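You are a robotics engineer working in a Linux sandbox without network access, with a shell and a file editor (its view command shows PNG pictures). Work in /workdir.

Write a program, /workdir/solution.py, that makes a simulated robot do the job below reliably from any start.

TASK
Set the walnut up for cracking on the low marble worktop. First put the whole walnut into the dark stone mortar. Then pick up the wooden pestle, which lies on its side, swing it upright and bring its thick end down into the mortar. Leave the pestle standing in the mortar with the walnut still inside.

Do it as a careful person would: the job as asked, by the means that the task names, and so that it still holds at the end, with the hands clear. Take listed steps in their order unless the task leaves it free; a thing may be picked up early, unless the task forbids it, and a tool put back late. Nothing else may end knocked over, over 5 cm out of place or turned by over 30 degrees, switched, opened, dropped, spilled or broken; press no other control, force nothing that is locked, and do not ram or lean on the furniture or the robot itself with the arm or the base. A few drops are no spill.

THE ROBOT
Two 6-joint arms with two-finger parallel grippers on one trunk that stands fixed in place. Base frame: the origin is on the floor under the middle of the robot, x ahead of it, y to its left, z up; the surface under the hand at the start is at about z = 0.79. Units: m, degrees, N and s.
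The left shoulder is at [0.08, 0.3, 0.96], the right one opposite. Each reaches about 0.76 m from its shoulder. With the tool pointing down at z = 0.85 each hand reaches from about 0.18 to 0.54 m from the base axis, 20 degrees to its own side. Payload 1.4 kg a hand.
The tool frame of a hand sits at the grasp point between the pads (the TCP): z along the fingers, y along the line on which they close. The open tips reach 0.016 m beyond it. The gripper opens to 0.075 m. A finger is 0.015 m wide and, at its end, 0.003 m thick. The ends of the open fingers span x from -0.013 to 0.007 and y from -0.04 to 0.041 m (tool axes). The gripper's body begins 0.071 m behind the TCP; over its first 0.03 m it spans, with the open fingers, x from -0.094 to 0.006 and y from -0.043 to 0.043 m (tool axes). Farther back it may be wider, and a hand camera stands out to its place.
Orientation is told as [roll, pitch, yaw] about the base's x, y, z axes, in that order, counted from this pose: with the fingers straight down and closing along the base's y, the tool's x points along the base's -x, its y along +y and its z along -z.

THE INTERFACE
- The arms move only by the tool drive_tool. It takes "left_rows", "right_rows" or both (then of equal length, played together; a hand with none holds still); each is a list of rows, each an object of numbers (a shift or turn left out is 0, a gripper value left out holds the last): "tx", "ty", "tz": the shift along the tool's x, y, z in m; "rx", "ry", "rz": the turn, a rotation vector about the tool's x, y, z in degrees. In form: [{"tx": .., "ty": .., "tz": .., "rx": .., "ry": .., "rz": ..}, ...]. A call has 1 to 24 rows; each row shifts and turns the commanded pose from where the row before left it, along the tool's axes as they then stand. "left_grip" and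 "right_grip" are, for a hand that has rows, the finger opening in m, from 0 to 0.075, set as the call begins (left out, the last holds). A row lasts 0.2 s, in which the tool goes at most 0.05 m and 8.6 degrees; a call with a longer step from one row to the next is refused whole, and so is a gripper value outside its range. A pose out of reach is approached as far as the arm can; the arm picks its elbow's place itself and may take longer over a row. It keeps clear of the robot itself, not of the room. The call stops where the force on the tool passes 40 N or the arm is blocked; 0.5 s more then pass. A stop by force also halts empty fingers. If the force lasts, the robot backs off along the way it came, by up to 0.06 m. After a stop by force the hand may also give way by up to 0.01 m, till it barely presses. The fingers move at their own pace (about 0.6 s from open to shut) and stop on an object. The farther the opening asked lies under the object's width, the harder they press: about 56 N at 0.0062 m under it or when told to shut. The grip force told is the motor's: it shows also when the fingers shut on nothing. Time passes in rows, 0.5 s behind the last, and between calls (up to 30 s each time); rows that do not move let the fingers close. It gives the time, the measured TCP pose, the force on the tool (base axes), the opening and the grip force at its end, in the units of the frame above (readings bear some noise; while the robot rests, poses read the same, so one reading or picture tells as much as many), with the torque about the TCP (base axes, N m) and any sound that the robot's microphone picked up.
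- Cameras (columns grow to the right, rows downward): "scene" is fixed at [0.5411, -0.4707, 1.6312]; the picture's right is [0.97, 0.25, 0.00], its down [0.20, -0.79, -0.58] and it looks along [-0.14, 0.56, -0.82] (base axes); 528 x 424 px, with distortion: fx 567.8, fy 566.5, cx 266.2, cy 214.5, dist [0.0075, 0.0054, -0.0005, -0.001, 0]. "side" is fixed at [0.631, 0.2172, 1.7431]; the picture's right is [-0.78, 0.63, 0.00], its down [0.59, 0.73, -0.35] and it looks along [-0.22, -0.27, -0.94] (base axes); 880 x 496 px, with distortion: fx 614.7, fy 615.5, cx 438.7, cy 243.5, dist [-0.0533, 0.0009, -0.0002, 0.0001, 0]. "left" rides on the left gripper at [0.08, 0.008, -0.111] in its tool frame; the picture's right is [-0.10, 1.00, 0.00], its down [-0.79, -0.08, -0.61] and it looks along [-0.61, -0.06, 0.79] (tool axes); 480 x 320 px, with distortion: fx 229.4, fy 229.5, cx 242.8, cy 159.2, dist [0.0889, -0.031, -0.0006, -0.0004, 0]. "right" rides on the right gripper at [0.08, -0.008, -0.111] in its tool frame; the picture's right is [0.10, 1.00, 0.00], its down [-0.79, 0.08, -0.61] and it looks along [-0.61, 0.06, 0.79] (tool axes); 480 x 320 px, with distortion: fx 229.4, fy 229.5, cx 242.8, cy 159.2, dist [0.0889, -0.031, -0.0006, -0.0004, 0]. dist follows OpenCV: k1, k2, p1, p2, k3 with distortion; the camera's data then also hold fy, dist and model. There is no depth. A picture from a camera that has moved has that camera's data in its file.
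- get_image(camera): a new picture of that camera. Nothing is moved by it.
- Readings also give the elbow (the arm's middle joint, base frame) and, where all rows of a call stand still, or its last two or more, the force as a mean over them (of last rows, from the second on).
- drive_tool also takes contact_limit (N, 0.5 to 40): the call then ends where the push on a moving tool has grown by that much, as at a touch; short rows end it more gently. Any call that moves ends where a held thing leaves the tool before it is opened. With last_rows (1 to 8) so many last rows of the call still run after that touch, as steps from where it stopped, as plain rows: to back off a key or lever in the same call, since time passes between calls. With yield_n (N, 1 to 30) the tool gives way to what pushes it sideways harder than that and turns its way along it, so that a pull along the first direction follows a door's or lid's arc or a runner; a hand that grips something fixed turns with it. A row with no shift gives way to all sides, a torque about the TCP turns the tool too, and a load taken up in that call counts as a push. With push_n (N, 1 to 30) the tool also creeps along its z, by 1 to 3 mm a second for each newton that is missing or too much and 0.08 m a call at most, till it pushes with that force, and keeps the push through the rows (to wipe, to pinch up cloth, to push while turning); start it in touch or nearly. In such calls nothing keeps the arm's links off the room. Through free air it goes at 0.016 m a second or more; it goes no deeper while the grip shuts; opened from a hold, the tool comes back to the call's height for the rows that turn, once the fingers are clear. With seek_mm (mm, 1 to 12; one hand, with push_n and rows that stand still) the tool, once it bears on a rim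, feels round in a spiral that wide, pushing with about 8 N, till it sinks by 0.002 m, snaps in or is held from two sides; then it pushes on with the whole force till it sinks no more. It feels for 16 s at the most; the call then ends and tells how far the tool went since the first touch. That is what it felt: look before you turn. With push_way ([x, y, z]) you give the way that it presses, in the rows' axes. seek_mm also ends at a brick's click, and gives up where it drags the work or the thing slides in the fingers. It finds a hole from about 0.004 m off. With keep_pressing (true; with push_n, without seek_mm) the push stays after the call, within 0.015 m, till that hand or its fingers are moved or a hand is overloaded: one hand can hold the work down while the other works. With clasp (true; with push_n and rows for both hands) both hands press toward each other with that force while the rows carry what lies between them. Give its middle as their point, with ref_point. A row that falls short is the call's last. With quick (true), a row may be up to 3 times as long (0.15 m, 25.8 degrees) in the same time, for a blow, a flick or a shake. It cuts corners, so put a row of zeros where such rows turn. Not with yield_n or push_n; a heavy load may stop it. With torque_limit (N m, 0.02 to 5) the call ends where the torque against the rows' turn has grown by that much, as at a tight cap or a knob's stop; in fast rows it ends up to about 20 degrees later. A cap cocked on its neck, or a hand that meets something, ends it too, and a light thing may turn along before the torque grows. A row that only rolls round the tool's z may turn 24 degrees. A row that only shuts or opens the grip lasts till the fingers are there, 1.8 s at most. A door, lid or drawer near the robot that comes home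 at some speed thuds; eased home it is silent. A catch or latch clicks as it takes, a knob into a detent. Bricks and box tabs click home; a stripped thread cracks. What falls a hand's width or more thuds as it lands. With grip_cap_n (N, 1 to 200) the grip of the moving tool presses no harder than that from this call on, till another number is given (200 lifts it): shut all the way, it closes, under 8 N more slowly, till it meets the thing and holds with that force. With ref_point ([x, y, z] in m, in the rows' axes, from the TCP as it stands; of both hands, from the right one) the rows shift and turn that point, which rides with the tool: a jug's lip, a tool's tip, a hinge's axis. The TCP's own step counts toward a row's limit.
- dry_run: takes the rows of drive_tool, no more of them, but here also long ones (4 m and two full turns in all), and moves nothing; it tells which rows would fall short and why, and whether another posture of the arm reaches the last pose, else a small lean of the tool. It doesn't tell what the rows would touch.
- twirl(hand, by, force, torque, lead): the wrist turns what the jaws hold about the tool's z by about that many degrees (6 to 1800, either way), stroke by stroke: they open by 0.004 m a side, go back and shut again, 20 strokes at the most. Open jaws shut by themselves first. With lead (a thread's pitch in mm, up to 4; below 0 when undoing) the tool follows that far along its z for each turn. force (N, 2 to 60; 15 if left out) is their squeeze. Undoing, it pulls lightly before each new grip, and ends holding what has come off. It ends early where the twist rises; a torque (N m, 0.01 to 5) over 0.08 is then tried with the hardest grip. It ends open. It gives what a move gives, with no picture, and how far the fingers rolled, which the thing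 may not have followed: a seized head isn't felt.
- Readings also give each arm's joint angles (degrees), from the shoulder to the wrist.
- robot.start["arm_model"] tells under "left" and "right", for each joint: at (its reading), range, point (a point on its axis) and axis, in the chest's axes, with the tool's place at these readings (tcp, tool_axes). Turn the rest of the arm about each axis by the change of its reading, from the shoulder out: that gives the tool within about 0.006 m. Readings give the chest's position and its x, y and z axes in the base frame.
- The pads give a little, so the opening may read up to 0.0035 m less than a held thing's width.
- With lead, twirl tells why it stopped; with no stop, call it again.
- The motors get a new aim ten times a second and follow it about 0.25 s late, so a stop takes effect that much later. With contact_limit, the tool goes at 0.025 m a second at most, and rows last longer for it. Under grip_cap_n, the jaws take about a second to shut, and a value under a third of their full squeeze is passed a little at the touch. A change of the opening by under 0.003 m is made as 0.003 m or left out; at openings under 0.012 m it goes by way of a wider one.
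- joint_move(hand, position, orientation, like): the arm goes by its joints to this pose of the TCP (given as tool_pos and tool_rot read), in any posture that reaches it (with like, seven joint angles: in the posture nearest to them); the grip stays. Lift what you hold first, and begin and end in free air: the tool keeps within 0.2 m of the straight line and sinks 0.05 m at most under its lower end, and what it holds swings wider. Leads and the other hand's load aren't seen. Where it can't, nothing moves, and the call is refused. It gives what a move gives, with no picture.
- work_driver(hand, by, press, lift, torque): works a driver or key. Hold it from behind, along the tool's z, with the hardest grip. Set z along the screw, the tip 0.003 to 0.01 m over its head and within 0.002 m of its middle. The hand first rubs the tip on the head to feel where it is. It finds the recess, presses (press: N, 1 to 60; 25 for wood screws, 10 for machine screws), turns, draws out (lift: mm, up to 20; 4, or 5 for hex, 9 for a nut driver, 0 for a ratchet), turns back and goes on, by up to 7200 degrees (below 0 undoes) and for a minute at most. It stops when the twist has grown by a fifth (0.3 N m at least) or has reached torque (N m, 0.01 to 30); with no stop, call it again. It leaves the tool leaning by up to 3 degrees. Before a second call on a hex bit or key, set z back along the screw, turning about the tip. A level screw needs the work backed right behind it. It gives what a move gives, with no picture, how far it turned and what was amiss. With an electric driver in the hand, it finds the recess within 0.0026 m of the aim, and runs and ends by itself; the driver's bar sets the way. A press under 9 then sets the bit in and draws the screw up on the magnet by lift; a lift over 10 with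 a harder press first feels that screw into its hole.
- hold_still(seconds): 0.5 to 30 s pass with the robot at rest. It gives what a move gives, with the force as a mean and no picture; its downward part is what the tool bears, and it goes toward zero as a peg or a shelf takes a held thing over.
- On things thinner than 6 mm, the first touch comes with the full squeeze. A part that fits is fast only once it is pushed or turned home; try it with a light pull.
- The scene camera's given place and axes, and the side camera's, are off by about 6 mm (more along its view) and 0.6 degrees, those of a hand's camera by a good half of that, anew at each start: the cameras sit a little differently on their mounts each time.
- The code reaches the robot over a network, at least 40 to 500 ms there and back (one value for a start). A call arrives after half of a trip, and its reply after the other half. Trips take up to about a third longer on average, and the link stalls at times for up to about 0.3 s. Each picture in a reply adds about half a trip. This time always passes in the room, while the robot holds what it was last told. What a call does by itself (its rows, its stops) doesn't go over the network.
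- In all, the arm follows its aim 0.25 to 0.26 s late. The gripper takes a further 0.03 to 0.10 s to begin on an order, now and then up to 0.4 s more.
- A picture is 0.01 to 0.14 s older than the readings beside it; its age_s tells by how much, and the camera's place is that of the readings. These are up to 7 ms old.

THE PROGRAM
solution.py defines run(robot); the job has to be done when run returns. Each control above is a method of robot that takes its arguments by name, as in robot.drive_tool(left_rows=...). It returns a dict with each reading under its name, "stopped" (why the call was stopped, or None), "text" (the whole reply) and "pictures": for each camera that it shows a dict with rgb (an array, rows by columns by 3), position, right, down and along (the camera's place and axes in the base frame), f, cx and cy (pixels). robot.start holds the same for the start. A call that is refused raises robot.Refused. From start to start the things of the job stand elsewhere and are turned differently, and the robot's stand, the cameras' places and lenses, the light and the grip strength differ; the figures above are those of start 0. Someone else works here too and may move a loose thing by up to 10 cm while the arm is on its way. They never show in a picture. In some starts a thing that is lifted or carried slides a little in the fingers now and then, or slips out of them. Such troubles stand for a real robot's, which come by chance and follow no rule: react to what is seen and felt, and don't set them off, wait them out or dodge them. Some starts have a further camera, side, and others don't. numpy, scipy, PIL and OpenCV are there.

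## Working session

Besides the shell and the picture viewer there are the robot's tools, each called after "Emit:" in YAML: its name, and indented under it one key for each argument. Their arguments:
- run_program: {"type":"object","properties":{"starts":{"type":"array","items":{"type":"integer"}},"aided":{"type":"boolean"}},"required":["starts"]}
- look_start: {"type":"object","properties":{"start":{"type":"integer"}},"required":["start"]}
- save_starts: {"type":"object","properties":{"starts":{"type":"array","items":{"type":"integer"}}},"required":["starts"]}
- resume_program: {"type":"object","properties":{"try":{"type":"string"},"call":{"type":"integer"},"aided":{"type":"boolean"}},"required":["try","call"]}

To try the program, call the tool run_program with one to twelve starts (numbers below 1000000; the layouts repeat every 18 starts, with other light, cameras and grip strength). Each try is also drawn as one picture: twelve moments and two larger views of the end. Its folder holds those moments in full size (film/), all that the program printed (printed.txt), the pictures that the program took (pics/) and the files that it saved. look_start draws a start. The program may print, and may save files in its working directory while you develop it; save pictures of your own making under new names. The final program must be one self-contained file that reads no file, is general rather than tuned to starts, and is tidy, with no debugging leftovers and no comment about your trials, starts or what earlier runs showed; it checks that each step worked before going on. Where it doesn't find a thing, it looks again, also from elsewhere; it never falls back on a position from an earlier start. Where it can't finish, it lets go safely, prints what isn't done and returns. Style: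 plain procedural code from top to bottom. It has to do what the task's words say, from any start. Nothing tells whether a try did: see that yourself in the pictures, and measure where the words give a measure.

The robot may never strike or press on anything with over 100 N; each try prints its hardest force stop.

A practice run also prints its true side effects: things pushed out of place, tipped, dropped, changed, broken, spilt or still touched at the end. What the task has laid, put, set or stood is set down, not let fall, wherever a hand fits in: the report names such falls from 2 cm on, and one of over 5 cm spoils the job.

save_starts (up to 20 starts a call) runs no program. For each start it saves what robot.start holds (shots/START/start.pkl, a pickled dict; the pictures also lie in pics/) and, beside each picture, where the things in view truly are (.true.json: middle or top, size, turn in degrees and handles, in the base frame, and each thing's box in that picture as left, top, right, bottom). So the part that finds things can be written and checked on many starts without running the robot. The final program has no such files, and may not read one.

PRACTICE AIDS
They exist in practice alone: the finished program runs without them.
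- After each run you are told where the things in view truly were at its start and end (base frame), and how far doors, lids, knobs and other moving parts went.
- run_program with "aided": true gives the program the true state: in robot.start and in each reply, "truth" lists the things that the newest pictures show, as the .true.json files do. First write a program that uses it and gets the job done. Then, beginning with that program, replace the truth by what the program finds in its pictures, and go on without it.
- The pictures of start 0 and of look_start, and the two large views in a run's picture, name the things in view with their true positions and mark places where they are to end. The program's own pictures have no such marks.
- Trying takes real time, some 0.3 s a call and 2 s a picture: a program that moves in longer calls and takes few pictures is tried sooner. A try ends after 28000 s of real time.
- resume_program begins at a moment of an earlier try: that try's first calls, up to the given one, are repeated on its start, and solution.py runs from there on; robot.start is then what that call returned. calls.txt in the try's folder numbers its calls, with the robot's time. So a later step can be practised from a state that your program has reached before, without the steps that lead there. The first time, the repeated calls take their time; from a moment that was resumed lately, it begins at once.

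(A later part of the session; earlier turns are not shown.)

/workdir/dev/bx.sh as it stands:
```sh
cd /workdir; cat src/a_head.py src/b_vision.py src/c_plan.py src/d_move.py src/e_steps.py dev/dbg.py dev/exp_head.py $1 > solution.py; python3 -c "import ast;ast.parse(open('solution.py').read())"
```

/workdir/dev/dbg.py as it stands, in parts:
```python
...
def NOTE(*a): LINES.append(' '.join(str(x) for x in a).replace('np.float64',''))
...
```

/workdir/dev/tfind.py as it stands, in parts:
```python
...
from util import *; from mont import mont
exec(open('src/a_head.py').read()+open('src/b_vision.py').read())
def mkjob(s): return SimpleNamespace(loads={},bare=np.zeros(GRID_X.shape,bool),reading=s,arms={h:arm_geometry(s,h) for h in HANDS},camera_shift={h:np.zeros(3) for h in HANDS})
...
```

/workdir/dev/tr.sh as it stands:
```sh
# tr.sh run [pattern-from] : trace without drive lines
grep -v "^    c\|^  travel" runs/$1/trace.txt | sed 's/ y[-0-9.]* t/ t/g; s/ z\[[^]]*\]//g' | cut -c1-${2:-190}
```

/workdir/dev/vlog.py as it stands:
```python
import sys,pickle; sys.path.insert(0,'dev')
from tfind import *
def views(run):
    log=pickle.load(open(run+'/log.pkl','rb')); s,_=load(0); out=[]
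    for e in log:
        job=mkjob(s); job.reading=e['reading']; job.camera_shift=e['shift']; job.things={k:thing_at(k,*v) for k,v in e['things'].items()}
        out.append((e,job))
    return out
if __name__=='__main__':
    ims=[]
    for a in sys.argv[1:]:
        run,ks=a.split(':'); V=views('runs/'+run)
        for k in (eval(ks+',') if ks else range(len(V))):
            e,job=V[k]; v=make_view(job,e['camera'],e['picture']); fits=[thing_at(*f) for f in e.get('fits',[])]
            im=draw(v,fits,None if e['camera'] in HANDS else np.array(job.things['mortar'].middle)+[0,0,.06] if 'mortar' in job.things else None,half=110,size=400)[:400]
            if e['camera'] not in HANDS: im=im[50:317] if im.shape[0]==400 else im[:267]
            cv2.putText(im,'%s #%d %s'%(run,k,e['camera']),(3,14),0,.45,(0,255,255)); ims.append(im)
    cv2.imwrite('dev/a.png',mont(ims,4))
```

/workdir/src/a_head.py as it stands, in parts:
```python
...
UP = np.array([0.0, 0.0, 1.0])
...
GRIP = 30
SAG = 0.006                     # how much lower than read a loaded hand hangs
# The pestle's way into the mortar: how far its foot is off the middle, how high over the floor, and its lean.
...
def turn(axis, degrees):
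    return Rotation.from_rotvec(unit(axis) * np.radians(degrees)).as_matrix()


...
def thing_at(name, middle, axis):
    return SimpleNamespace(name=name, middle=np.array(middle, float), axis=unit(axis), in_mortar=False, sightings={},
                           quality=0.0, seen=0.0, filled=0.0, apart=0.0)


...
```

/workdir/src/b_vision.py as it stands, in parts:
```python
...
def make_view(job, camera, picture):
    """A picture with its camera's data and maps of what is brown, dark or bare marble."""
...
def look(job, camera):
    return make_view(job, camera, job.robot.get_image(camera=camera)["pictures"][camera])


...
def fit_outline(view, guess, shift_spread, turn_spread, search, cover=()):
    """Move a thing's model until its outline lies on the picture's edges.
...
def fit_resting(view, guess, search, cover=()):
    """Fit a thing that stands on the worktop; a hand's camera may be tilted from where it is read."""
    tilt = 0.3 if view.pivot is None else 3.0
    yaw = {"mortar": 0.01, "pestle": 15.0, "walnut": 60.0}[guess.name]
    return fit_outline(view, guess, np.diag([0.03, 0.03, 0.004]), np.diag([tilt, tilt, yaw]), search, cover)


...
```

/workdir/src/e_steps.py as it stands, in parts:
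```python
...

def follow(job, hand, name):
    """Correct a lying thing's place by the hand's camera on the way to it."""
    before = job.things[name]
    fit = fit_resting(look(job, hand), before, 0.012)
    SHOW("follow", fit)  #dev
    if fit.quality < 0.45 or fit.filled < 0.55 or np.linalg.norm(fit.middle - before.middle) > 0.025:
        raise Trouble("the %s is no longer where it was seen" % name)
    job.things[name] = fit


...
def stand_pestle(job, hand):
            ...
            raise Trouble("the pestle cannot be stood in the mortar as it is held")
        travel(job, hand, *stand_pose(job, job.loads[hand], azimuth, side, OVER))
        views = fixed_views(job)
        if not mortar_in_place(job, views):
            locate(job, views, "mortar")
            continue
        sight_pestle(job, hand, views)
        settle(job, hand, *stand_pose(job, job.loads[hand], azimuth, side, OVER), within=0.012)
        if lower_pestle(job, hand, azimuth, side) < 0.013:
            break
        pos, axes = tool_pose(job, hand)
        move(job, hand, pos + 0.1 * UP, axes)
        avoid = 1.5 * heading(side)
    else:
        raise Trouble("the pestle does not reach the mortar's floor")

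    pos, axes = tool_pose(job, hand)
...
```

View /workdir/runs/010_start3/film.png

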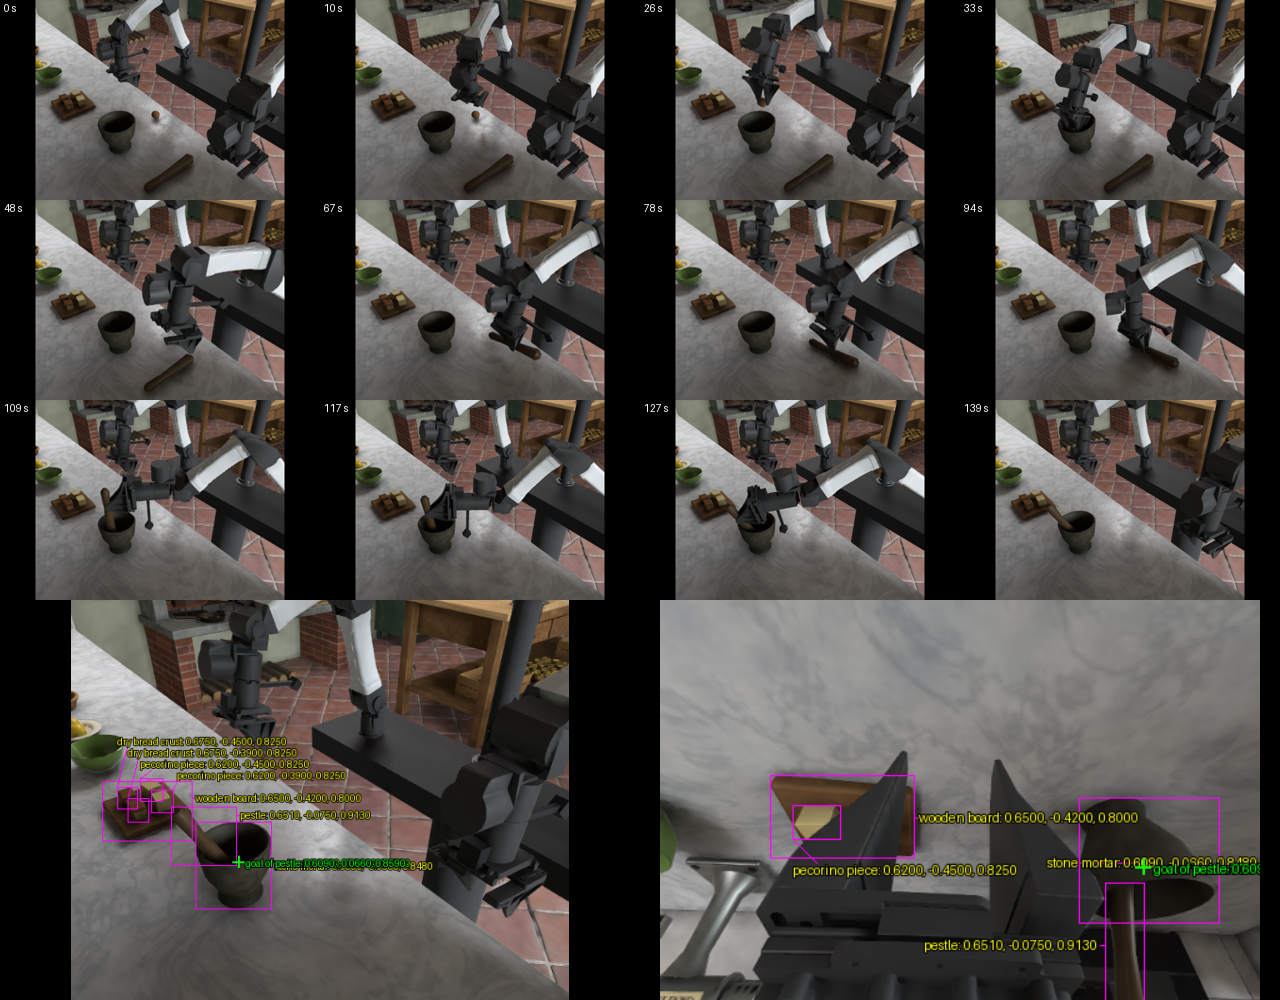

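```bash
cd /workdir && python3 dev/vlog.py 010_start7:27,30,31,32,33,34,35,36 010_start3:32,33,34,35; for s in 5 6 8 9; do echo == $s; sh dev/tr.sh 010_start$s 150 | grep -A12 "^stand " | grep "^stand \|relative\|TRUE [fsl][ile]\|sighted"| sed 's/mortar.*| pestle/pestle/'; done
```

```text
== 5
stand 4.45 [0.0, -90.0, 30.0, 0.023] [ 0.81  0.81 -0.  ]
sighted scene #35 pestle [ 0.5825 -0.0456  1.0351] [-0.03  0.02  1.  ] q 0.67 seen 0.73 fill 0.73 apart 0.50 strain 0.9 vs truth [-10.  -1.  -6.]
sighted side #35 pestle [ 0.592  -0.0446  1.0363] [0.01 0.04 1.  ] q 0.79 seen 0.52 fill 0.56 apart 0.61 strain 1.4 vs truth [ 0.  0. -5.]
  relative error: kin [10. -0.  2.] seen [ 0.  0. -4.] tilt kin 0.5 seen 1.9 true 2
TRUE first touch [-0.002 -0.023 -0.003] #36 pestle [0.609, -0.05, 0.92] t1 |
TRUE leaned #37 pestle [0.601, -0.069, 0.916] t16 |
TRUE let go #38 pestle [0.603, -0.073, 0.915] t18 |
== 6
stand 4.66 [0.0, 60.0, 38.0, 0.026] [-0.97 -0.61 -0.  ]
sighted scene #35 pestle [ 0.6452 -0.0304  1.0411] [-0.14  0.04  0.99] q 0.85 seen 0.88 fill 0.75 apart 0.70 strain 2.9 vs truth [ -7. -25.   3.]
sighted side #35 pestle [ 0.646  -0.0044  1.036 ] [-0.05  0.05  1.  ] q 0.64 seen 0.62 fill 0.61 apart 0.70 strain 1.9 vs truth [-6.  1. -2.]
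  relative error: kin [ 3. 16.  4.] seen [-1. -3.  1.] tilt kin 0.6 seen 7.4 true 9
TRUE first touch [0.03  0.004 0.008] #36 pestle [0.668, 0.015, 0.925] t4 |
TRUE slid [ 0.031 -0.     0.   ] #37 pestle [0.666, 0.013, 0.918] t5 |
TRUE leaned #38 pestle [0.686, 0.019, 0.916] t22 |
TRUE let go #39 pestle [0.683, 0.02, 0.915] t20 |
== 8
stand 4.22 [-45.0, -120.0, 29.0, 0.025] [ 1.04  0.11 -0.  ]
sighted scene #35 pestle [ 0.4571 -0.043   1.0373] [-0.03 -0.03  1.  ] q 0.76 seen 0.78 fill 0.68 apart 0.57 strain 1.0 vs truth [4. 1. 8.]
sighted side #35 pestle [ 0.4478 -0.0416  1.0345] [-0.   -0.03  1.  ] q 0.79 seen 0.84 fill 0.62 apart 0.00 strain 0.4 vs truth [-5.  2.  6.]
  relative error: kin [-2.  1. 11.] seen [-1.  4.  5.] tilt kin 0.4 seen 2.0 true 0
TRUE first touch [-0.015 -0.013  0.003] #36 pestle [0.455, -0.05, 0.918] t2 |
TRUE leaned #37 pestle [0.438, -0.059, 0.916] t16 |
TRUE let go #38 pestle [0.435, -0.061, 0.915] t19 |
== 9
stand 3.53 [0.0, 90.0, 22.0, 0.03] [ 0.12 -0.12 -0.  ]
sighted scene #35 pestle [ 0.4808 -0.0901  1.0323] [-0.01 -0.02  1.  ] q 0.96 seen 0.69 fill 0.73 apart 0.76 strain 0.8 vs truth [ 5. -4. 10.]
sighted side #35 pestle [ 0.4675 -0.077   1.0311] [-0.02 -0.03  1.  ] q 0.95 seen 0.40 fill 0.70 apart 0.91 strain 0.8 vs truth [-8.  9.  9.]
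  relative error: kin [-5. -7. 13.] seen [ 1. -5.  6.] tilt kin 1.1 seen 1.6 true 2
TRUE first touch [0.025 0.006 0.022] #36 pestle [0.482, -0.092, 0.935] t1 |
TRUE slid [0.02  0.    0.005] #37 pestle [0.476, -0.096, 0.918] t1 |
TRUE leaned #38 pestle [0.493, -0.085, 0.916] t16 |
TRUE let go #39 pestle [0.497, -0.085, 0.914] t20 |
```

View /workdir/dev/a.png

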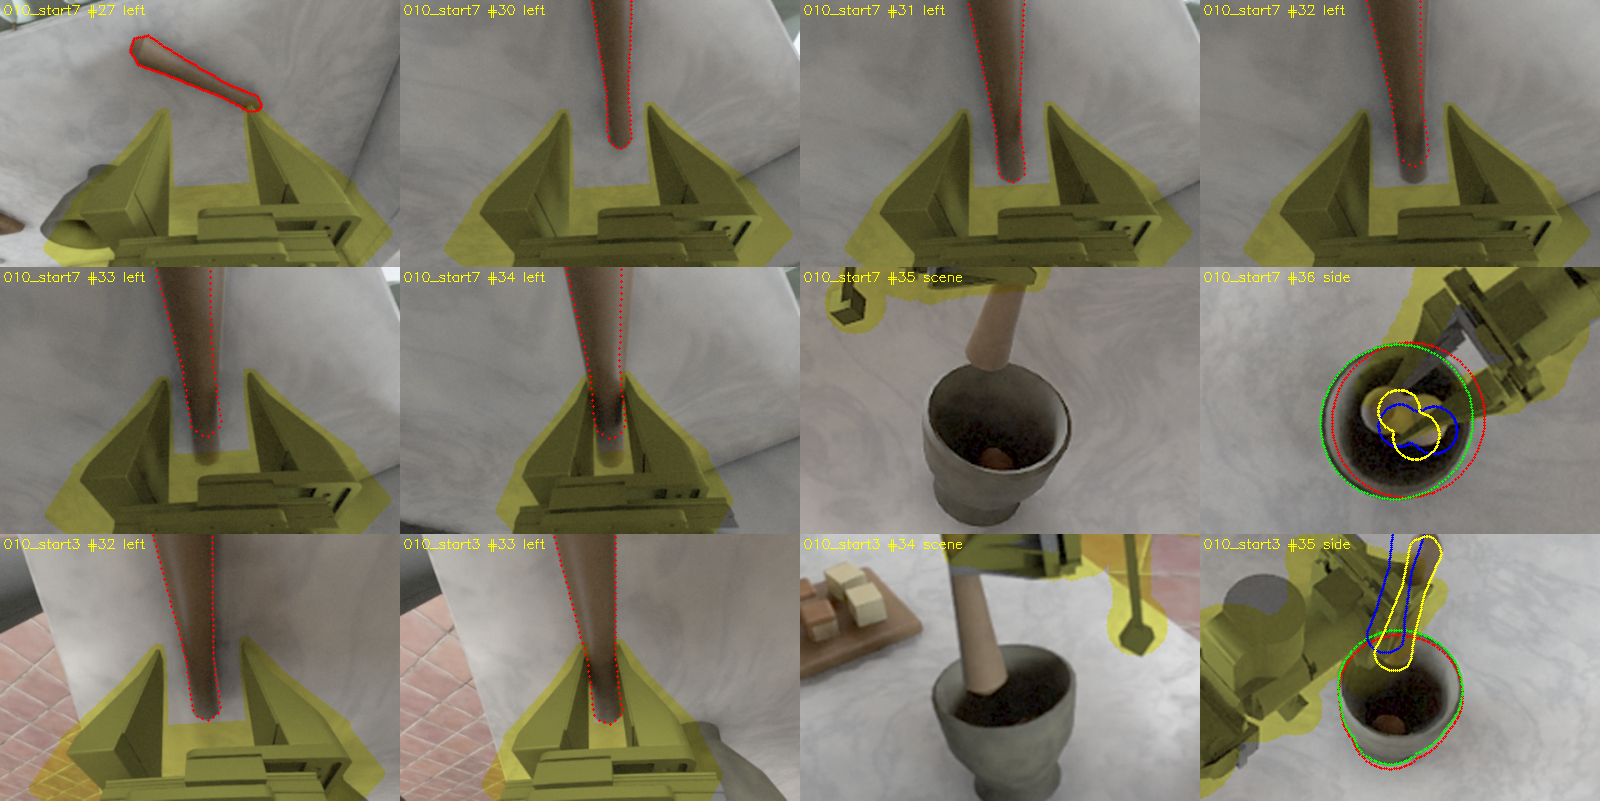

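```bash
cd /workdir && for d in shots/*; do [ -z "$(ls $d/pics | grep side)" ] && echo -n "$d "; done; echo; python3 - <<'E'
s=open('src/e_steps.py').read()
s=s.replace('''def follow(job, hand, name):
    """Correct a lying thing's place by the hand's camera on the way to it."""
    before = job.things[name]
    fit = fit_resting(look(job, hand), before, 0.012)
''','''def follow(job, hand, name, first):
    """Correct a lying thing's place by the hand's camera on the way to it."""
    before, view = job.things[name], look(job, hand)
    if first or name == "walnut":
        fit = fit_resting(view, before, 0.012)
    else:       # its ends hardly show from so near
        fit = fit_outline(view, before, turn_of(before) @ np.diag([0.0007, 0.02, 0.002]), np.diag([0.5, 0.5, 10]), 0.008)
''')
s=s.replace("follow(job, hand, name)\n    NOTE","follow(job, hand, name, stage == 0)\n    NOTE")
s=s.replace('''side) < 0.013:''','''side) < 0.017:''')
open('src/e_steps.py','w').write(s)
s=open('src/a_head.py').read()
s=s.replace("SAG = 0.006 ","SAG = 0.008 ")
open('src/a_head.py','w').write(s)
E
cat > dev/t9.py <<'E'
import sys,glob; sys.path.insert(0,'dev')
from vlog import *
def turn_of(t): return turn(UP,np.degrees(np.arctan2(t.axis[1],t.axis[0])))
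for run in sorted(glob.glob('runs/009_*')+glob.glob('runs/010_*')):
    V=views(run); tr=open(run+'/trace.txt').read().split('\n'); cur=None; last=-5
    for l in tr:
        if l.startswith('follow') and 'pestle' in l:
            k=int(l.split()[1][1:]); e,job=V[k]; v=make_view(job,e['camera'],e['picture']); old=thing_at(*e['fits'][0])
            if k!=last+1: cur=old; print()
            else:
                cur=fit_outline(v,cur,turn_of(cur)@np.diag([0.0007,0.02,0.002]),np.diag([.5,.5,10]),.008)
                print(run[5:],k,'new-old',(turn_of(cur).T@(cur.middle-old.middle)*1e3).round(),'q %.2f fill %.2f'%(cur.quality,cur.filled),end=' | ')
            last=k
E
python3 dev/t9.py
```

```text
009_start0 24 new-old [ 0. -0. -0.] q 0.83 fill 0.91 | 009_start0 25 new-old [ 2. -0. -1.] q 0.81 fill 0.92 | 
009_start0 32 new-old [-1.  0. -0.] q 0.92 fill 0.83 | 009_start0 33 new-old [-3.  0.  0.] q 0.89 fill 0.82 | 
009_start1 24 new-old [-3.  0.  2.] q 0.74 fill 0.82 | 009_start1 25 new-old [-3. -1.  2.] q 0.62 fill 0.81 | 
009_start1 32 new-old [-1.  0.  0.] q 0.91 fill 0.83 | 009_start1 33 new-old [-4.  0.  1.] q 0.86 fill 0.79 | 
009_start2 23 new-old [-1. -0.  0.] q 0.86 fill 0.90 | 009_start2 24 new-old [-3. -1.  1.] q 0.60 fill 0.85 | 
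009_start2 31 new-old [-2. -0. -1.] q 0.83 fill 0.90 | 009_start2 32 new-old [-7. -0. -0.] q 0.83 fill 0.90 | 009_start2 33 new-old [-9. -0.  0.] q 0.81 fill 0.90 | 
010_start3 23 new-old [ 2. -0. -0.] q 0.75 fill 0.90 | 010_start3 24 new-old [ 5. -0. -1.] q 0.76 fill 0.90 | 
010_start3 31 new-old [ 1.  0. -0.] q 0.85 fill 0.87 | 010_start3 32 new-old [-0.  0.  0.] q 0.83 fill 0.86 | 
010_start5 23 new-old [ 0. -0. -0.] q 0.83 fill 0.89 | 010_start5 24 new-old [ 0. -0. -1.] q 0.70 fill 0.85 | 
010_start5 31 new-old [ 2. -0.  0.] q 0.95 fill 0.84 | 010_start5 32 new-old [-0.  0.  0.] q 0.86 fill 0.83 | 
010_start6 23 new-old [-2. -0.  1.] q 0.80 fill 0.91 | 010_start6 24 new-old [ 1.  0. -0.] q 0.75 fill 0.90 | 
010_start6 31 new-old [-3. -0.  0.] q 0.87 fill 0.83 | 010_start6 32 new-old [-3. -0.  1.] q 0.87 fill 0.74 | 
010_start7 23 new-old [3. 0. 1.] q 0.72 fill 0.86 | 010_start7 24 new-old [ 1. -0.  1.] q 0.69 fill 0.81 | 
010_start7 31 new-old [-4. -0.  0.] q 0.79 fill 0.84 | 010_start7 32 new-old [19.  2.  1.] q 0.79 fill 0.82 | 010_start7 33 new-old [37.  3.  2.] q 0.88 fill 0.83 | 
010_start8 23 new-old [2. 0. 0.] q 0.74 fill 0.91 | 010_start8 24 new-old [ 3. -0.  1.] q 0.66 fill 0.88 | 
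010_start8 31 new-old [ 0. -0.  0.] q 0.83 fill 0.80 | 010_start8 32 new-old [-2.  0.  0.] q 0.83 fill 0.81 | 
010_start9 23 new-old [2. 0. 0.] q 0.78 fill 0.90 | 010_start9 24 new-old [ 3.  0. -1.] q 0.80 fill 0.92 | 
010_start9 31 new-old [-2.  0.  0.] q 0.98 fill 0.87 | 010_start9 32 new-old [-1. -0.  0.] q 0.85 fill 0.85 | 
```

```bash
cd /workdir && cat >> dev/dbg.py <<'E'
if 'noside' in FLAGS:
    def fixed_views(job): return [look(job,'scene')]
E
cat > dev/build.sh <<'E'
cd /workdir; (cat src/a_head.py src/b_vision.py src/c_plan.py src/d_move.py src/e_steps.py; echo "FLAGS='$*'"; cat dev/dbg.py) > solution.py; python3 -c "import ast;ast.parse(open('solution.py').read())"
E
cat > dev/sum.sh <<'E'
# short account of runs: troubles, stand details
for r in "$@"; do echo "== $r"; sh dev/tr.sh $r 200 | grep "TROUBLE\|^stand \|^grasp \|^release \|relative\|seen-kin\|TRUE first\|TRUE slid\|TRUE le\|^first\|^slid\|standing?\|Traceback"| sed 's/mortar \[[^|]*| walnut \[[^|]*| pestle/pestle/; s/relative error/err/' | cut -c1-130; done
E
sh dev/build.sh noside
```

```text
(no output)
```

Emit:
run_program:
  starts: [10,11,12,13,14,15,16,17]
  aided: true

```text
start 10: the program ran to its end; ended at 164 s after 117 calls; force stops 0; side effects: none; picture: runs/011_start10/film.png
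truly, at the start (base frame, m): walnut middle [0.517, -0.13, 0.806], turned 112.0 degrees; stone mortar middle [0.685, -0.109, 0.848], turned -86.0 degrees; pestle middle [0.6, 0.2, 0.807], turned 0.0 degrees; curtain ring middle [0.382, -0.316, 0.7], slid to 0.0 (shut 0.0, open 0.558); curtain ring middle [0.382, 0.368, 0.7], slid to 0.0 (shut 0.0, open 0.08); curtain ring middle [0.382, 0.226, 0.7], slid to 0.0 (shut 0.0, open 0.159); curtain ring middle [0.382, -0.202, 0.7], slid to 0.0 (shut 0.0, open 0.478); curtain ring middle [0.382, -0.405, 0.7], slid to 0.0 (shut 0.0, open 0.638); curtain ring middle [0.382, -0.494, 0.7], slid to 0.0 (shut 0.0, open 0.718); curtain ring middle [0.382, 0.105, 0.7], slid to 0.0 (shut 0.0, open 0.239); curtain ring middle [0.382, -0.09, 0.7], slid to 0.0 (shut 0.0, open 0.399); pecorino piece middle [0.67, -0.34, 0.825], turned -96.0 degrees; pecorino piece middle [0.67, -0.4, 0.825], turned -82.0 degrees; wooden board middle [0.7, -0.37, 0.8], turned -90.0 degrees; dry bread crust middle [0.725, -0.34, 0.825], turned -98.0 degrees; dry bread crust middle [0.725, -0.4, 0.825], turned -95.0 degrees
truly, at the end (base frame, m): walnut middle [0.684, -0.128, 0.835], turned 162.0 degrees; stone mortar middle [0.685, -0.109, 0.848], turned -86.0 degrees; pestle middle [0.718, -0.085, 0.912], turned 131.0 degrees; pecorino piece middle [0.67, -0.34, 0.825], turned -96.0 degrees; pecorino piece middle [0.67, -0.4, 0.825], turned -82.0 degrees; curtain ring middle [0.382, -0.09, 0.7], slid to 0.0 (shut 0.0, open 0.399); wooden board middle [0.7, -0.37, 0.8], turned -90.0 degrees; dry bread crust middle [0.725, -0.34, 0.825], turned -98.0 degrees; dry bread crust middle [0.725, -0.4, 0.825], turned -95.0 degrees; curtain ring middle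 [0.382, -0.001, 0.7], slid to 0.0 (shut 0.0, open 0.319)
truly, parts that move: curtain ring slides from 0 (shut) to 558 (open) mm: 0 at the start, 0 to 0 on the way, 0 at the end; curtain ring slides from 0 (shut) to 80 (open) mm: 0 at the start, 0 to 0 on the way, 0 at the end; curtain ring slides from 0 (shut) to 159 (open) mm: 0 at the start, 0 to 0 on the way, 0 at the end; curtain ring slides from 0 (shut) to 478 (open) mm: 0 at the start, 0 to 0 on the way, 0 at the end; curtain ring slides from 0 (shut) to 638 (open) mm: 0 at the start, 0 to 0 on the way, 0 at the end; curtain ring slides from 0 (shut) to 718 (open) mm: 0 at the start, 0 to 0 on the way, 0 at the end; curtain ring slides from 0 (shut) to 239 (open) mm: 0 at the start, 0 to 0 on the way, 0 at the end; curtain ring slides from 0 (shut) to 399 (open) mm: 0 at the start, 0 to 0 on the way, 0 at the end
The walnut is in the mortar and the pestle stands in it.

start 11: the program ran to its end; ended at 197 s after 113 calls; force stops 0; side effects: none; picture: runs/011_start11/film.png
truly, at the start (base frame, m): walnut middle [0.644, -0.238, 0.806], turned -151.0 degrees; stone mortar middle [0.685, -0.032, 0.848], turned -156.0 degrees; pestle middle [0.6, 0.1, 0.807], turned 0.0 degrees; curtain ring middle [0.382, -0.302, 0.7], slid to 0.0 (shut 0.0, open 0.478); curtain ring middle [0.382, 0.268, 0.7], slid to 0.0 (shut 0.0, open 0.08); curtain ring middle [0.382, -0.19, 0.7], slid to 0.0 (shut 0.0, open 0.399); curtain ring middle [0.382, -0.416, 0.7], slid to 0.0 (shut 0.0, open 0.558); curtain ring middle [0.382, 0.126, 0.7], slid to 0.0 (shut 0.0, open 0.159); curtain ring middle [0.382, -0.101, 0.7], slid to 0.0 (shut 0.0, open 0.319); curtain ring middle [0.382, -0.505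, 0.7], slid to 0.0 (shut 0.0, open 0.638); pecorino piece middle [0.67, -0.44, 0.825], turned -96.0 degrees; pecorino piece middle [0.67, -0.5, 0.825], turned -82.0 degrees; curtain ring middle [0.382, 0.005, 0.7], slid to 0.0 (shut 0.0, open 0.239); wooden board middle [0.7, -0.47, 0.8], turned -90.0 degrees; dry bread crust middle [0.725, -0.44, 0.825], turned -98.0 degrees; dry bread crust middle [0.725, -0.5, 0.825], turned -95.0 degrees
truly, at the end (base frame, m): walnut middle [0.667, -0.024, 0.836], turned 13.0 degrees; stone mortar middle [0.685, -0.032, 0.848], turned -156.0 degrees; pestle middle [0.657, -0.061, 0.912], turned 51.0 degrees; curtain ring middle [0.382, -0.101, 0.7], slid to 0.0 (shut 0.0, open 0.319); pecorino piece middle [0.67, -0.44, 0.825], turned -96.0 degrees; pecorino piece middle [0.67, -0.5, 0.825], turned -82.0 degrees; dry bread crust middle [0.725, -0.44, 0.825], turned -98.0 degrees; wooden board middle [0.7, -0.47, 0.8], turned -90.0 degrees; curtain ring middle [0.382, 0.005, 0.7], slid to 0.0 (shut 0.0, open 0.239); dry bread crust middle [0.725, -0.5, 0.825], turned -95.0 degrees
truly, parts that move: curtain ring slides from 0 (shut) to 478 (open) mm: 0 at the start, 0 to 0 on the way, 0 at the end; curtain ring slides from 0 (shut) to 80 (open) mm: 0 at the start, 0 to 0 on the way, 0 at the end; curtain ring slides from 0 (shut) to 399 (open) mm: 0 at the start, 0 to 0 on the way, 0 at the end; curtain ring slides from 0 (shut) to 558 (open) mm: 0 at the start, 0 to 0 on the way, 0 at the end; curtain ring slides from 0 (shut) to 159 (open) mm: 0 at the start, 0 to 0 on the way, 0 at the end; curtain ring slides from 0 (shut) to 319 (open) mm: 0 at the start, 0 to 0 on the way, 0 at the end; curtain ring slides from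 0 (shut) to 638 (open) mm: 0 at the start, 0 to 0 on the way, 0 at the end; curtain ring slides from 0 (shut) to 239 (open) mm: 0 at the start, 0 to 0 on the way, 0 at the end
Trying again: the pestle is no longer where it was seen.
The walnut is in the mortar and the pestle stands in it.

start 12: the program ran to its end; ended at 218 s after 124 calls; force stops 0; side effects: none; picture: runs/011_start12/film.png
truly, at the start (base frame, m): walnut middle [0.643, -0.239, 0.806], turned 93.0 degrees; stone mortar middle [0.7, -0.043, 0.848], turned 94.0 degrees; pestle middle [0.6, 0.1, 0.807], turned 0.0 degrees; curtain ring middle [0.382, -0.302, 0.7], slid to 0.0 (shut 0.0, open 0.478); curtain ring middle [0.382, 0.268, 0.7], slid to 0.0 (shut 0.0, open 0.08); curtain ring middle [0.382, -0.19, 0.7], slid to 0.0 (shut 0.0, open 0.399); curtain ring middle [0.382, -0.416, 0.7], slid to 0.0 (shut 0.0, open 0.558); curtain ring middle [0.382, 0.126, 0.7], slid to 0.0 (shut 0.0, open 0.159); curtain ring middle [0.382, -0.101, 0.7], slid to 0.0 (shut 0.0, open 0.319); curtain ring middle [0.382, -0.505, 0.7], slid to 0.0 (shut 0.0, open 0.638); pecorino piece middle [0.67, -0.44, 0.825], turned -96.0 degrees; curtain ring middle [0.382, 0.635, 0.87], slid to 0.0 (shut 0.0, open 0.08); pecorino piece middle [0.67, -0.5, 0.825], turned -82.0 degrees; wooden board middle [0.7, -0.47, 0.8], turned -90.0 degrees; dry bread crust middle [0.725, -0.44, 0.825], turned -98.0 degrees; dry bread crust middle [0.725, -0.5, 0.825], turned -95.0 degrees
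truly, at the end (base frame, m): walnut middle [0.681, -0.039, 0.835], turned 100.0 degrees; stone mortar middle [0.7, -0.043, 0.848], turned 94.0 degrees; pestle middle [0.742, -0.053, 0.915], turned -95.0 degrees; curtain ring middle [0.382, -0.302, 0.7], slid to 0.0 (shut 0.0, open 0.478); curtain ring middle [0.382, 0.268, 0.7], slid to 0.0 (shut 0.0, open 0.08); curtain ring middle [0.382, -0.19, 0.7], slid to 0.0 (shut 0.0, open 0.399); curtain ring middle [0.382, 0.126, 0.7], slid to 0.0 (shut 0.0, open 0.159); curtain ring middle [0.382, -0.101, 0.7], slid to 0.0 (shut 0.0, open 0.319); pecorino piece middle [0.67, -0.44, 0.825], turned -96.0 degrees; curtain ring middle [0.382, 0.635, 0.87], slid to 0.0 (shut 0.0, open 0.08); pecorino piece middle [0.67, -0.5, 0.825], turned -82.0 degrees; dry bread crust middle [0.725, -0.44, 0.825], turned -98.0 degrees; wooden board middle [0.7, -0.47, 0.8], turned -90.0 degrees; dry bread crust middle [0.725, -0.5, 0.825], turned -95.0 degrees
truly, parts that move: curtain ring slides from 0 (shut) to 478 (open) mm: 0 at the start, 0 to 0 on the way, 0 at the end; curtain ring slides from 0 (shut) to 80 (open) mm: 0 at the start, 0 to 0 on the way, 0 at the end; curtain ring slides from 0 (shut) to 399 (open) mm: 0 at the start, 0 to 0 on the way, 0 at the end; curtain ring slides from 0 (shut) to 558 (open) mm: 0 at the start, 0 to 0 on the way, 0 at the end; curtain ring slides from 0 (shut) to 159 (open) mm: 0 at the start, 0 to 0 on the way, 0 at the end; curtain ring slides from 0 (shut) to 319 (open) mm: 0 at the start, 0 to 0 on the way, 0 at the end; curtain ring slides from 0 (shut) to 638 (open) mm: 0 at the start, 0 to 0 on the way, 0 at the end; oven door turns from 0 (shut) to 88 (open) degrees: -0 at the start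, -0 to -0 on the way, -0 at the end
Trying again: the pestle is no longer where it was seen.
Trying again: the pestle is no longer where it was seen.
The walnut is in the mortar and the pestle stands in it.

start 13: the program ran to its end; ended at 146 s after 79 calls; force stops 0; side effects: none; picture: runs/011_start13/film.png
truly, at the start (base frame, m): walnut middle [0.402, -0.163, 0.806], turned -34.0 degrees; stone mortar middle [0.616, -0.156, 0.848], turned 157.0 degrees; pestle middle [0.55, 0.15, 0.807], turned 0.0 degrees; curtain ring middle [0.332, 0.318, 0.7], slid to 0.0 (shut 0.0, open 0.08); curtain ring middle [0.332, -0.252, 0.7], slid to 0.0 (shut 0.0, open 0.478); curtain ring middle [0.332, 0.176, 0.7], slid to 0.0 (shut 0.0, open 0.159); pecorino piece middle [0.62, -0.39, 0.825], turned -96.0 degrees; curtain ring middle [0.332, -0.455, 0.7], slid to 0.0 (shut 0.0, open 0.638); curtain ring middle [0.332, -0.14, 0.7], slid to 0.0 (shut 0.0, open 0.399); wooden board middle [0.65, -0.42, 0.8], turned -90.0 degrees; dry bread crust middle [0.675, -0.39, 0.825], turned -98.0 degrees; curtain ring middle [0.332, 0.055, 0.7], slid to 0.0 (shut 0.0, open 0.239); curtain ring middle [0.332, -0.051, 0.7], slid to 0.0 (shut 0.0, open 0.319); dry bread crust middle [0.675, -0.45, 0.825], turned -95.0 degrees
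truly, at the end (base frame, m): walnut middle [0.633, -0.152, 0.835], turned -58.0 degrees; stone mortar middle [0.616, -0.156, 0.848], turned 157.0 degrees; pestle middle [0.579, -0.174, 0.915], turned 150.0 degrees; curtain ring middle [0.332, 0.318, 0.7], slid to 0.0 (shut 0.0, open 0.08); pecorino piece middle [0.62, -0.39, 0.825], turned -96.0 degrees; pecorino piece middle [0.62, -0.45, 0.825], turned -82.0 degrees; curtain ring middle [0.332, -0.455, 0.7], slid to 0.0 (shut 0.0, open 0.638); dry bread crust middle [0.675, -0.39, 0.825], turned -98.0 degrees; wooden board middle [0.65, -0.42, 0.8], turned -90.0 degrees; dry bread crust middle [0.675, -0.45, 0.825], turned -95.0 degrees
truly, parts that move: curtain ring slides from 0 (shut) to 80 (open) mm: 0 at the start, 0 to 0 on the way, 0 at the end; curtain ring slides from 0 (shut) to 478 (open) mm: 0 at the start, 0 to 0 on the way, 0 at the end; curtain ring slides from 0 (shut) to 159 (open) mm: 0 at the start, 0 to 0 on the way, 0 at the end; curtain ring slides from 0 (shut) to 638 (open) mm: 0 at the start, 0 to 0 on the way, 0 at the end; curtain ring slides from 0 (shut) to 399 (open) mm: 0 at the start, 0 to 0 on the way, 0 at the end; curtain ring slides from 0 (shut) to 239 (open) mm: 0 at the start, 0 to 0 on the way, 0 at the end; curtain ring slides from 0 (shut) to 319 (open) mm: 0 at the start, 0 to 0 on the way, 0 at the end
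The walnut is in the mortar and the pestle stands in it.

start 14: the program ran to its end; ended at 130 s after 80 calls; force stops 0; side effects: none; picture: runs/011_start14/film.png
truly, at the start (base frame, m): walnut middle [0.464, -0.089, 0.806], turned -96.0 degrees; stone mortar middle [0.691, -0.006, 0.848], turned -163.0 degrees; pestle middle [0.6, 0.15, 0.807], turned 0.0 degrees; curtain ring middle [0.382, 0.318, 0.7], slid to 0.0 (shut 0.0, open 0.08); curtain ring middle [0.382, -0.252, 0.7], slid to 0.0 (shut 0.0, open 0.478); curtain ring middle [0.382, -0.366, 0.7], slid to 0.0 (shut 0.0, open 0.558); curtain ring middle [0.382, 0.176, 0.7], slid to 0.0 (shut 0.0, open 0.159); curtain ring middle [0.382, -0.455, 0.7], slid to 0.0 (shut 0.0, open 0.638); curtain ring middle [0.382, -0.14, 0.7], slid to 0.0 (shut 0.0, open 0.399); pecorino piece middle [0.67, -0.39, 0.825], turned -96.0 degrees; curtain ring middle [0.382, -0.544, 0.7], slid to 0.0 (shut 0.0, open 0.718); curtain ring middle [0.382, 0.055, 0.7], slid to 0.0 (shut 0.0, open 0.239); curtain ring middle [0.382, -0.051, 0.7], slid to 0.0 (shut 0.0, open 0.319); pecorino piece middle [0.67, -0.45, 0.825], turned -82.0 degrees; wooden board middle [0.7, -0.42, 0.8], turned -90.0 degrees; dry bread crust middle [0.725, -0.39, 0.825], turned -98.0 degrees
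truly, at the end (base frame, m): walnut middle [0.68, -0.023, 0.835], turned -41.0 degrees; stone mortar middle [0.691, -0.006, 0.848], turned -163.0 degrees; pestle middle [0.72, 0.024, 0.915], turned 126.0 degrees; curtain ring middle [0.382, -0.252, 0.7], slid to 0.0 (shut 0.0, open 0.478); curtain ring middle [0.382, -0.366, 0.7], slid to 0.0 (shut 0.0, open 0.558); curtain ring middle [0.382, -0.14, 0.7], slid to 0.0 (shut 0.0, open 0.399); pecorino piece middle [0.67, -0.39, 0.825], turned -96.0 degrees; pecorino piece middle [0.67, -0.45, 0.825], turned -82.0 degrees; wooden board middle [0.7, -0.42, 0.8], turned -90.0 degrees; dry bread crust middle [0.725, -0.39, 0.825], turned -98.0 degrees; curtain ring middle [0.382, -0.051, 0.7], slid to 0.0 (shut 0.0, open 0.319); dry bread crust middle [0.725, -0.45, 0.825], turned -95.0 degrees
truly, parts that move: curtain ring slides from 0 (shut) to 80 (open) mm: 0 at the start, 0 to 0 on the way, 0 at the end; curtain ring slides from 0 (shut) to 478 (open) mm: 0 at the start, 0 to 0 on the way, 0 at the end; curtain ring slides from 0 (shut) to 558 (open) mm: 0 at the start, 0 to 0 on the way, 0 at the end; curtain ring slides from 0 (shut) to 159 (open) mm: 0 at the start, 0 to 0 on the way, 0 at the end; curtain ring slides from 0 (shut) to 638 (open) mm: 0 at the start, 0 to 0 on the way, 0 at the end; curtain ring slides from 0 (shut) to 399 (open) mm: 0 at the start, 0 to 0 on the way, 0 at the end; curtain ring slides from 0 (shut) to 718 (open) mm: 0 at the start, 0 to 0 on the way, 0 at the end; curtain ring slides from 0 (shut) to 239 (open) mm: 0 at the start, 0 to 0 on the way, 0 at the end
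The walnut is in the mortar and the pestle stands in it.

start 15: the program ran to its end; ended at 116 s after 81 calls; force stops 0; side effects: none; picture: runs/011_start15/film.png
truly, at the start (base frame, m): walnut middle [0.512, -0.122, 0.806], turned -107.0 degrees; stone mortar middle [0.615, 0.023, 0.848], turned 78.0 degrees; pestle middle [0.55, 0.2, 0.807], turned 0.0 degrees; curtain ring middle [0.332, -0.202, 0.7], slid to 0.0 (shut 0.0, open 0.478); pecorino piece middle [0.62, -0.34, 0.825], turned -96.0 degrees; pecorino piece middle [0.62, -0.4, 0.825], turned -82.0 degrees; wooden board middle [0.65, -0.37, 0.8], turned -90.0 degrees; curtain ring middle [0.332, 0.105, 0.7], slid to 0.0 (shut 0.0, open 0.239); dry bread crust middle [0.675, -0.34, 0.825], turned -98.0 degrees; curtain ring middle [0.332, -0.09, 0.7], slid to 0.0 (shut 0.0, open 0.399); dry bread crust middle [0.675, -0.4, 0.825], turned -95.0 degrees; bowl middle [0.665, -0.65, 0.821], turned 103.0 degrees
truly, at the end (base frame, m): walnut middle [0.597, 0.028, 0.835], turned -41.0 degrees; stone mortar middle [0.615, 0.023, 0.848], turned 79.0 degrees; pestle middle [0.657, 0.024, 0.915], turned 138.0 degrees; pecorino piece middle [0.62, -0.34, 0.825], turned -96.0 degrees; pecorino piece middle [0.62, -0.4, 0.825], turned -82.0 degrees; wooden board middle [0.65, -0.37, 0.8], turned -90.0 degrees; dry bread crust middle [0.675, -0.34, 0.825], turned -98.0 degrees; dry bread crust middle [0.675, -0.4, 0.825], turned -95.0 degrees; bowl middle [0.665, -0.65, 0.821], turned 103.0 degrees
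truly, parts that move: curtain ring slides from 0 (shut) to 478 (open) mm: 0 at the start, 0 to 0 on the way, 0 at the end; curtain ring slides from 0 (shut) to 239 (open) mm: 0 at the start, 0 to 0 on the way, 0 at the end; curtain ring slides from 0 (shut) to 399 (open) mm: 0 at the start, 0 to 0 on the way, 0 at the end; oven door turns from 0 (shut) to 88 (open) degrees: -0 at the start, -0 to -0 on the way, -0 at the end
The walnut is in the mortar and the pestle stands in it.

start 16: the program ran to its end; ended at 86 s after 58 calls; force stops 0; side effects: none; picture: runs/011_start16/film.png
truly, at the start (base frame, m): walnut middle [0.38, -0.23, 0.806], turned 82.0 degrees; stone mortar middle [0.548, -0.171, 0.848], turned -67.0 degrees; pestle middle [0.5, 0.15, 0.807], turned 0.0 degrees; pecorino piece middle [0.57, -0.39, 0.825], turned -96.0 degrees; pecorino piece middle [0.57, -0.45, 0.825], turned -82.0 degrees; wooden board middle [0.6, -0.42, 0.8], turned -90.0 degrees; dry bread crust middle [0.625, -0.39, 0.825], turned -98.0 degrees; dry bread crust middle [0.625, -0.45, 0.825], turned -95.0 degrees
truly, at the end (base frame, m): walnut middle [0.532, -0.18, 0.835], turned 95.0 degrees; stone mortar middle [0.548, -0.171, 0.848], turned -67.0 degrees; pestle middle [0.58, -0.142, 0.914], turned 123.0 degrees; pecorino piece middle [0.57, -0.39, 0.825], turned -96.0 degrees; pecorino piece middle [0.57, -0.45, 0.825], turned -82.0 degrees; dry bread crust middle [0.625, -0.39, 0.825], turned -98.0 degrees; wooden board middle [0.6, -0.42, 0.8], turned -90.0 degrees; dry bread crust middle [0.625, -0.45, 0.825], turned -95.0 degrees
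truly, parts that move: curtain ring slides from 0 (shut) to 399 (open) mm: 0 at the start, 0 to 0 on the way, 0 at the end; curtain ring slides from 0 (shut) to 239 (open) mm: 0 at the start, 0 to 0 on the way, 0 at the end; curtain ring slides from 0 (shut) to 319 (open) mm: 0 at the start, 0 to 0 on the way, 0 at the end; oven door turns from 0 (shut) to 88 (open) degrees: -0 at the start, -0 to -0 on the way, -0 at the end
The walnut is in the mortar and the pestle stands in it.

start 17: the program ran to its end; ended at 603 s after 377 calls; force stops 0; side effects: none; picture: runs/011_start17/film.png
truly, at the start (base frame, m): walnut middle [0.595, -0.103, 0.806], turned 146.0 degrees; stone mortar middle [0.471, -0.015, 0.848], turned -74.0 degrees; pestle middle [0.55, 0.2, 0.807], turned 0.0 degrees; curtain ring middle [0.332, -0.316, 0.7], slid to 0.0 (shut 0.0, open 0.558); pecorino piece middle [0.62, -0.34, 0.825], turned -96.0 degrees; pecorino piece middle [0.62, -0.4, 0.825], turned -82.0 degrees; wooden board middle [0.65, -0.37, 0.8], turned -90.0 degrees; curtain ring middle [0.332, 0.105, 0.7], slid to 0.0 (shut 0.0, open 0.239); dry bread crust middle [0.675, -0.34, 0.825], turned -98.0 degrees; dry bread crust middle [0.675, -0.4, 0.825], turned -95.0 degrees; curtain ring middle [0.332, 0.735, 0.87], slid to 0.0 (shut 0.0, open 0.08); bowl middle [0.665, -0.65, 0.821], turned 103.0 degrees
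truly, at the end (base frame, m): walnut middle [0.481, -0.013, 0.836], turned 163.0 degrees; stone mortar middle [0.472, -0.015, 0.848], turned -75.0 degrees; pestle middle [0.497, 0.246, 0.806], turned -155.0 degrees; pecorino piece middle [0.62, -0.34, 0.825], turned -96.0 degrees; curtain ring middle [0.332, -0.316, 0.7], slid to 0.0 (shut 0.0, open 0.558); pecorino piece middle [0.62, -0.4, 0.825], turned -82.0 degrees; wooden board middle [0.65, -0.37, 0.8], turned -90.0 degrees; dry bread crust middle [0.675, -0.34, 0.825], turned -98.0 degrees; dry bread crust middle [0.675, -0.4, 0.825], turned -95.0 degrees; curtain ring middle [0.332, 0.735, 0.87], slid to 0.0 (shut 0.0, open 0.08)
truly, parts that move: curtain ring slides from 0 (shut) to 558 (open) mm: 0 at the start, 0 to 0 on the way, 0 at the end; curtain ring slides from 0 (shut) to 239 (open) mm: 0 at the start, 0 to 0 on the way, 0 at the end; curtain ring slides from 0 (shut) to 80 (open) mm: 0 at the start, 0 to 0 on the way, 0 at the end; curtain ring slides from 0 (shut) to 478 (open) mm: 0 at the start, 0 to 0 on the way, 0 at the end; curtain ring slides from 0 (shut) to 638 (open) mm: 0 at the start, 0 to 0 on the way, 0 at the end; curtain ring slides from 0 (shut) to 718 (open) mm: 0 at the start, 0 to 0 on the way, 0 at the end; curtain ring slides from 0 (shut) to 399 (open) mm: 0 at the start, 0 to 0 on the way, 0 at the end; curtain ring slides from 0 (shut) to 319 (open) mm: 0 at the start, 0 to 0 on the way, 0 at the end
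Trying again: the right hand cannot reach into the mortar.
Trying again: there is no free place for the pestle.
Trying again: there is no free place for the pestle.
Trying again: there is no free place for the pestle.
Trying again: there is no free place for the pestle.
Trying again: there is no free place for the pestle.
Trying again: there is no free place for the pestle.
Trying again: there is no free place for the pestle.
Trying again: there is no free place for the pestle.
Trying again: there is no free place for the pestle.
Trying again: there is no free place for the pestle.
Not done: the walnut is in the mortar, but the pestle has not been seen standing in it.
```

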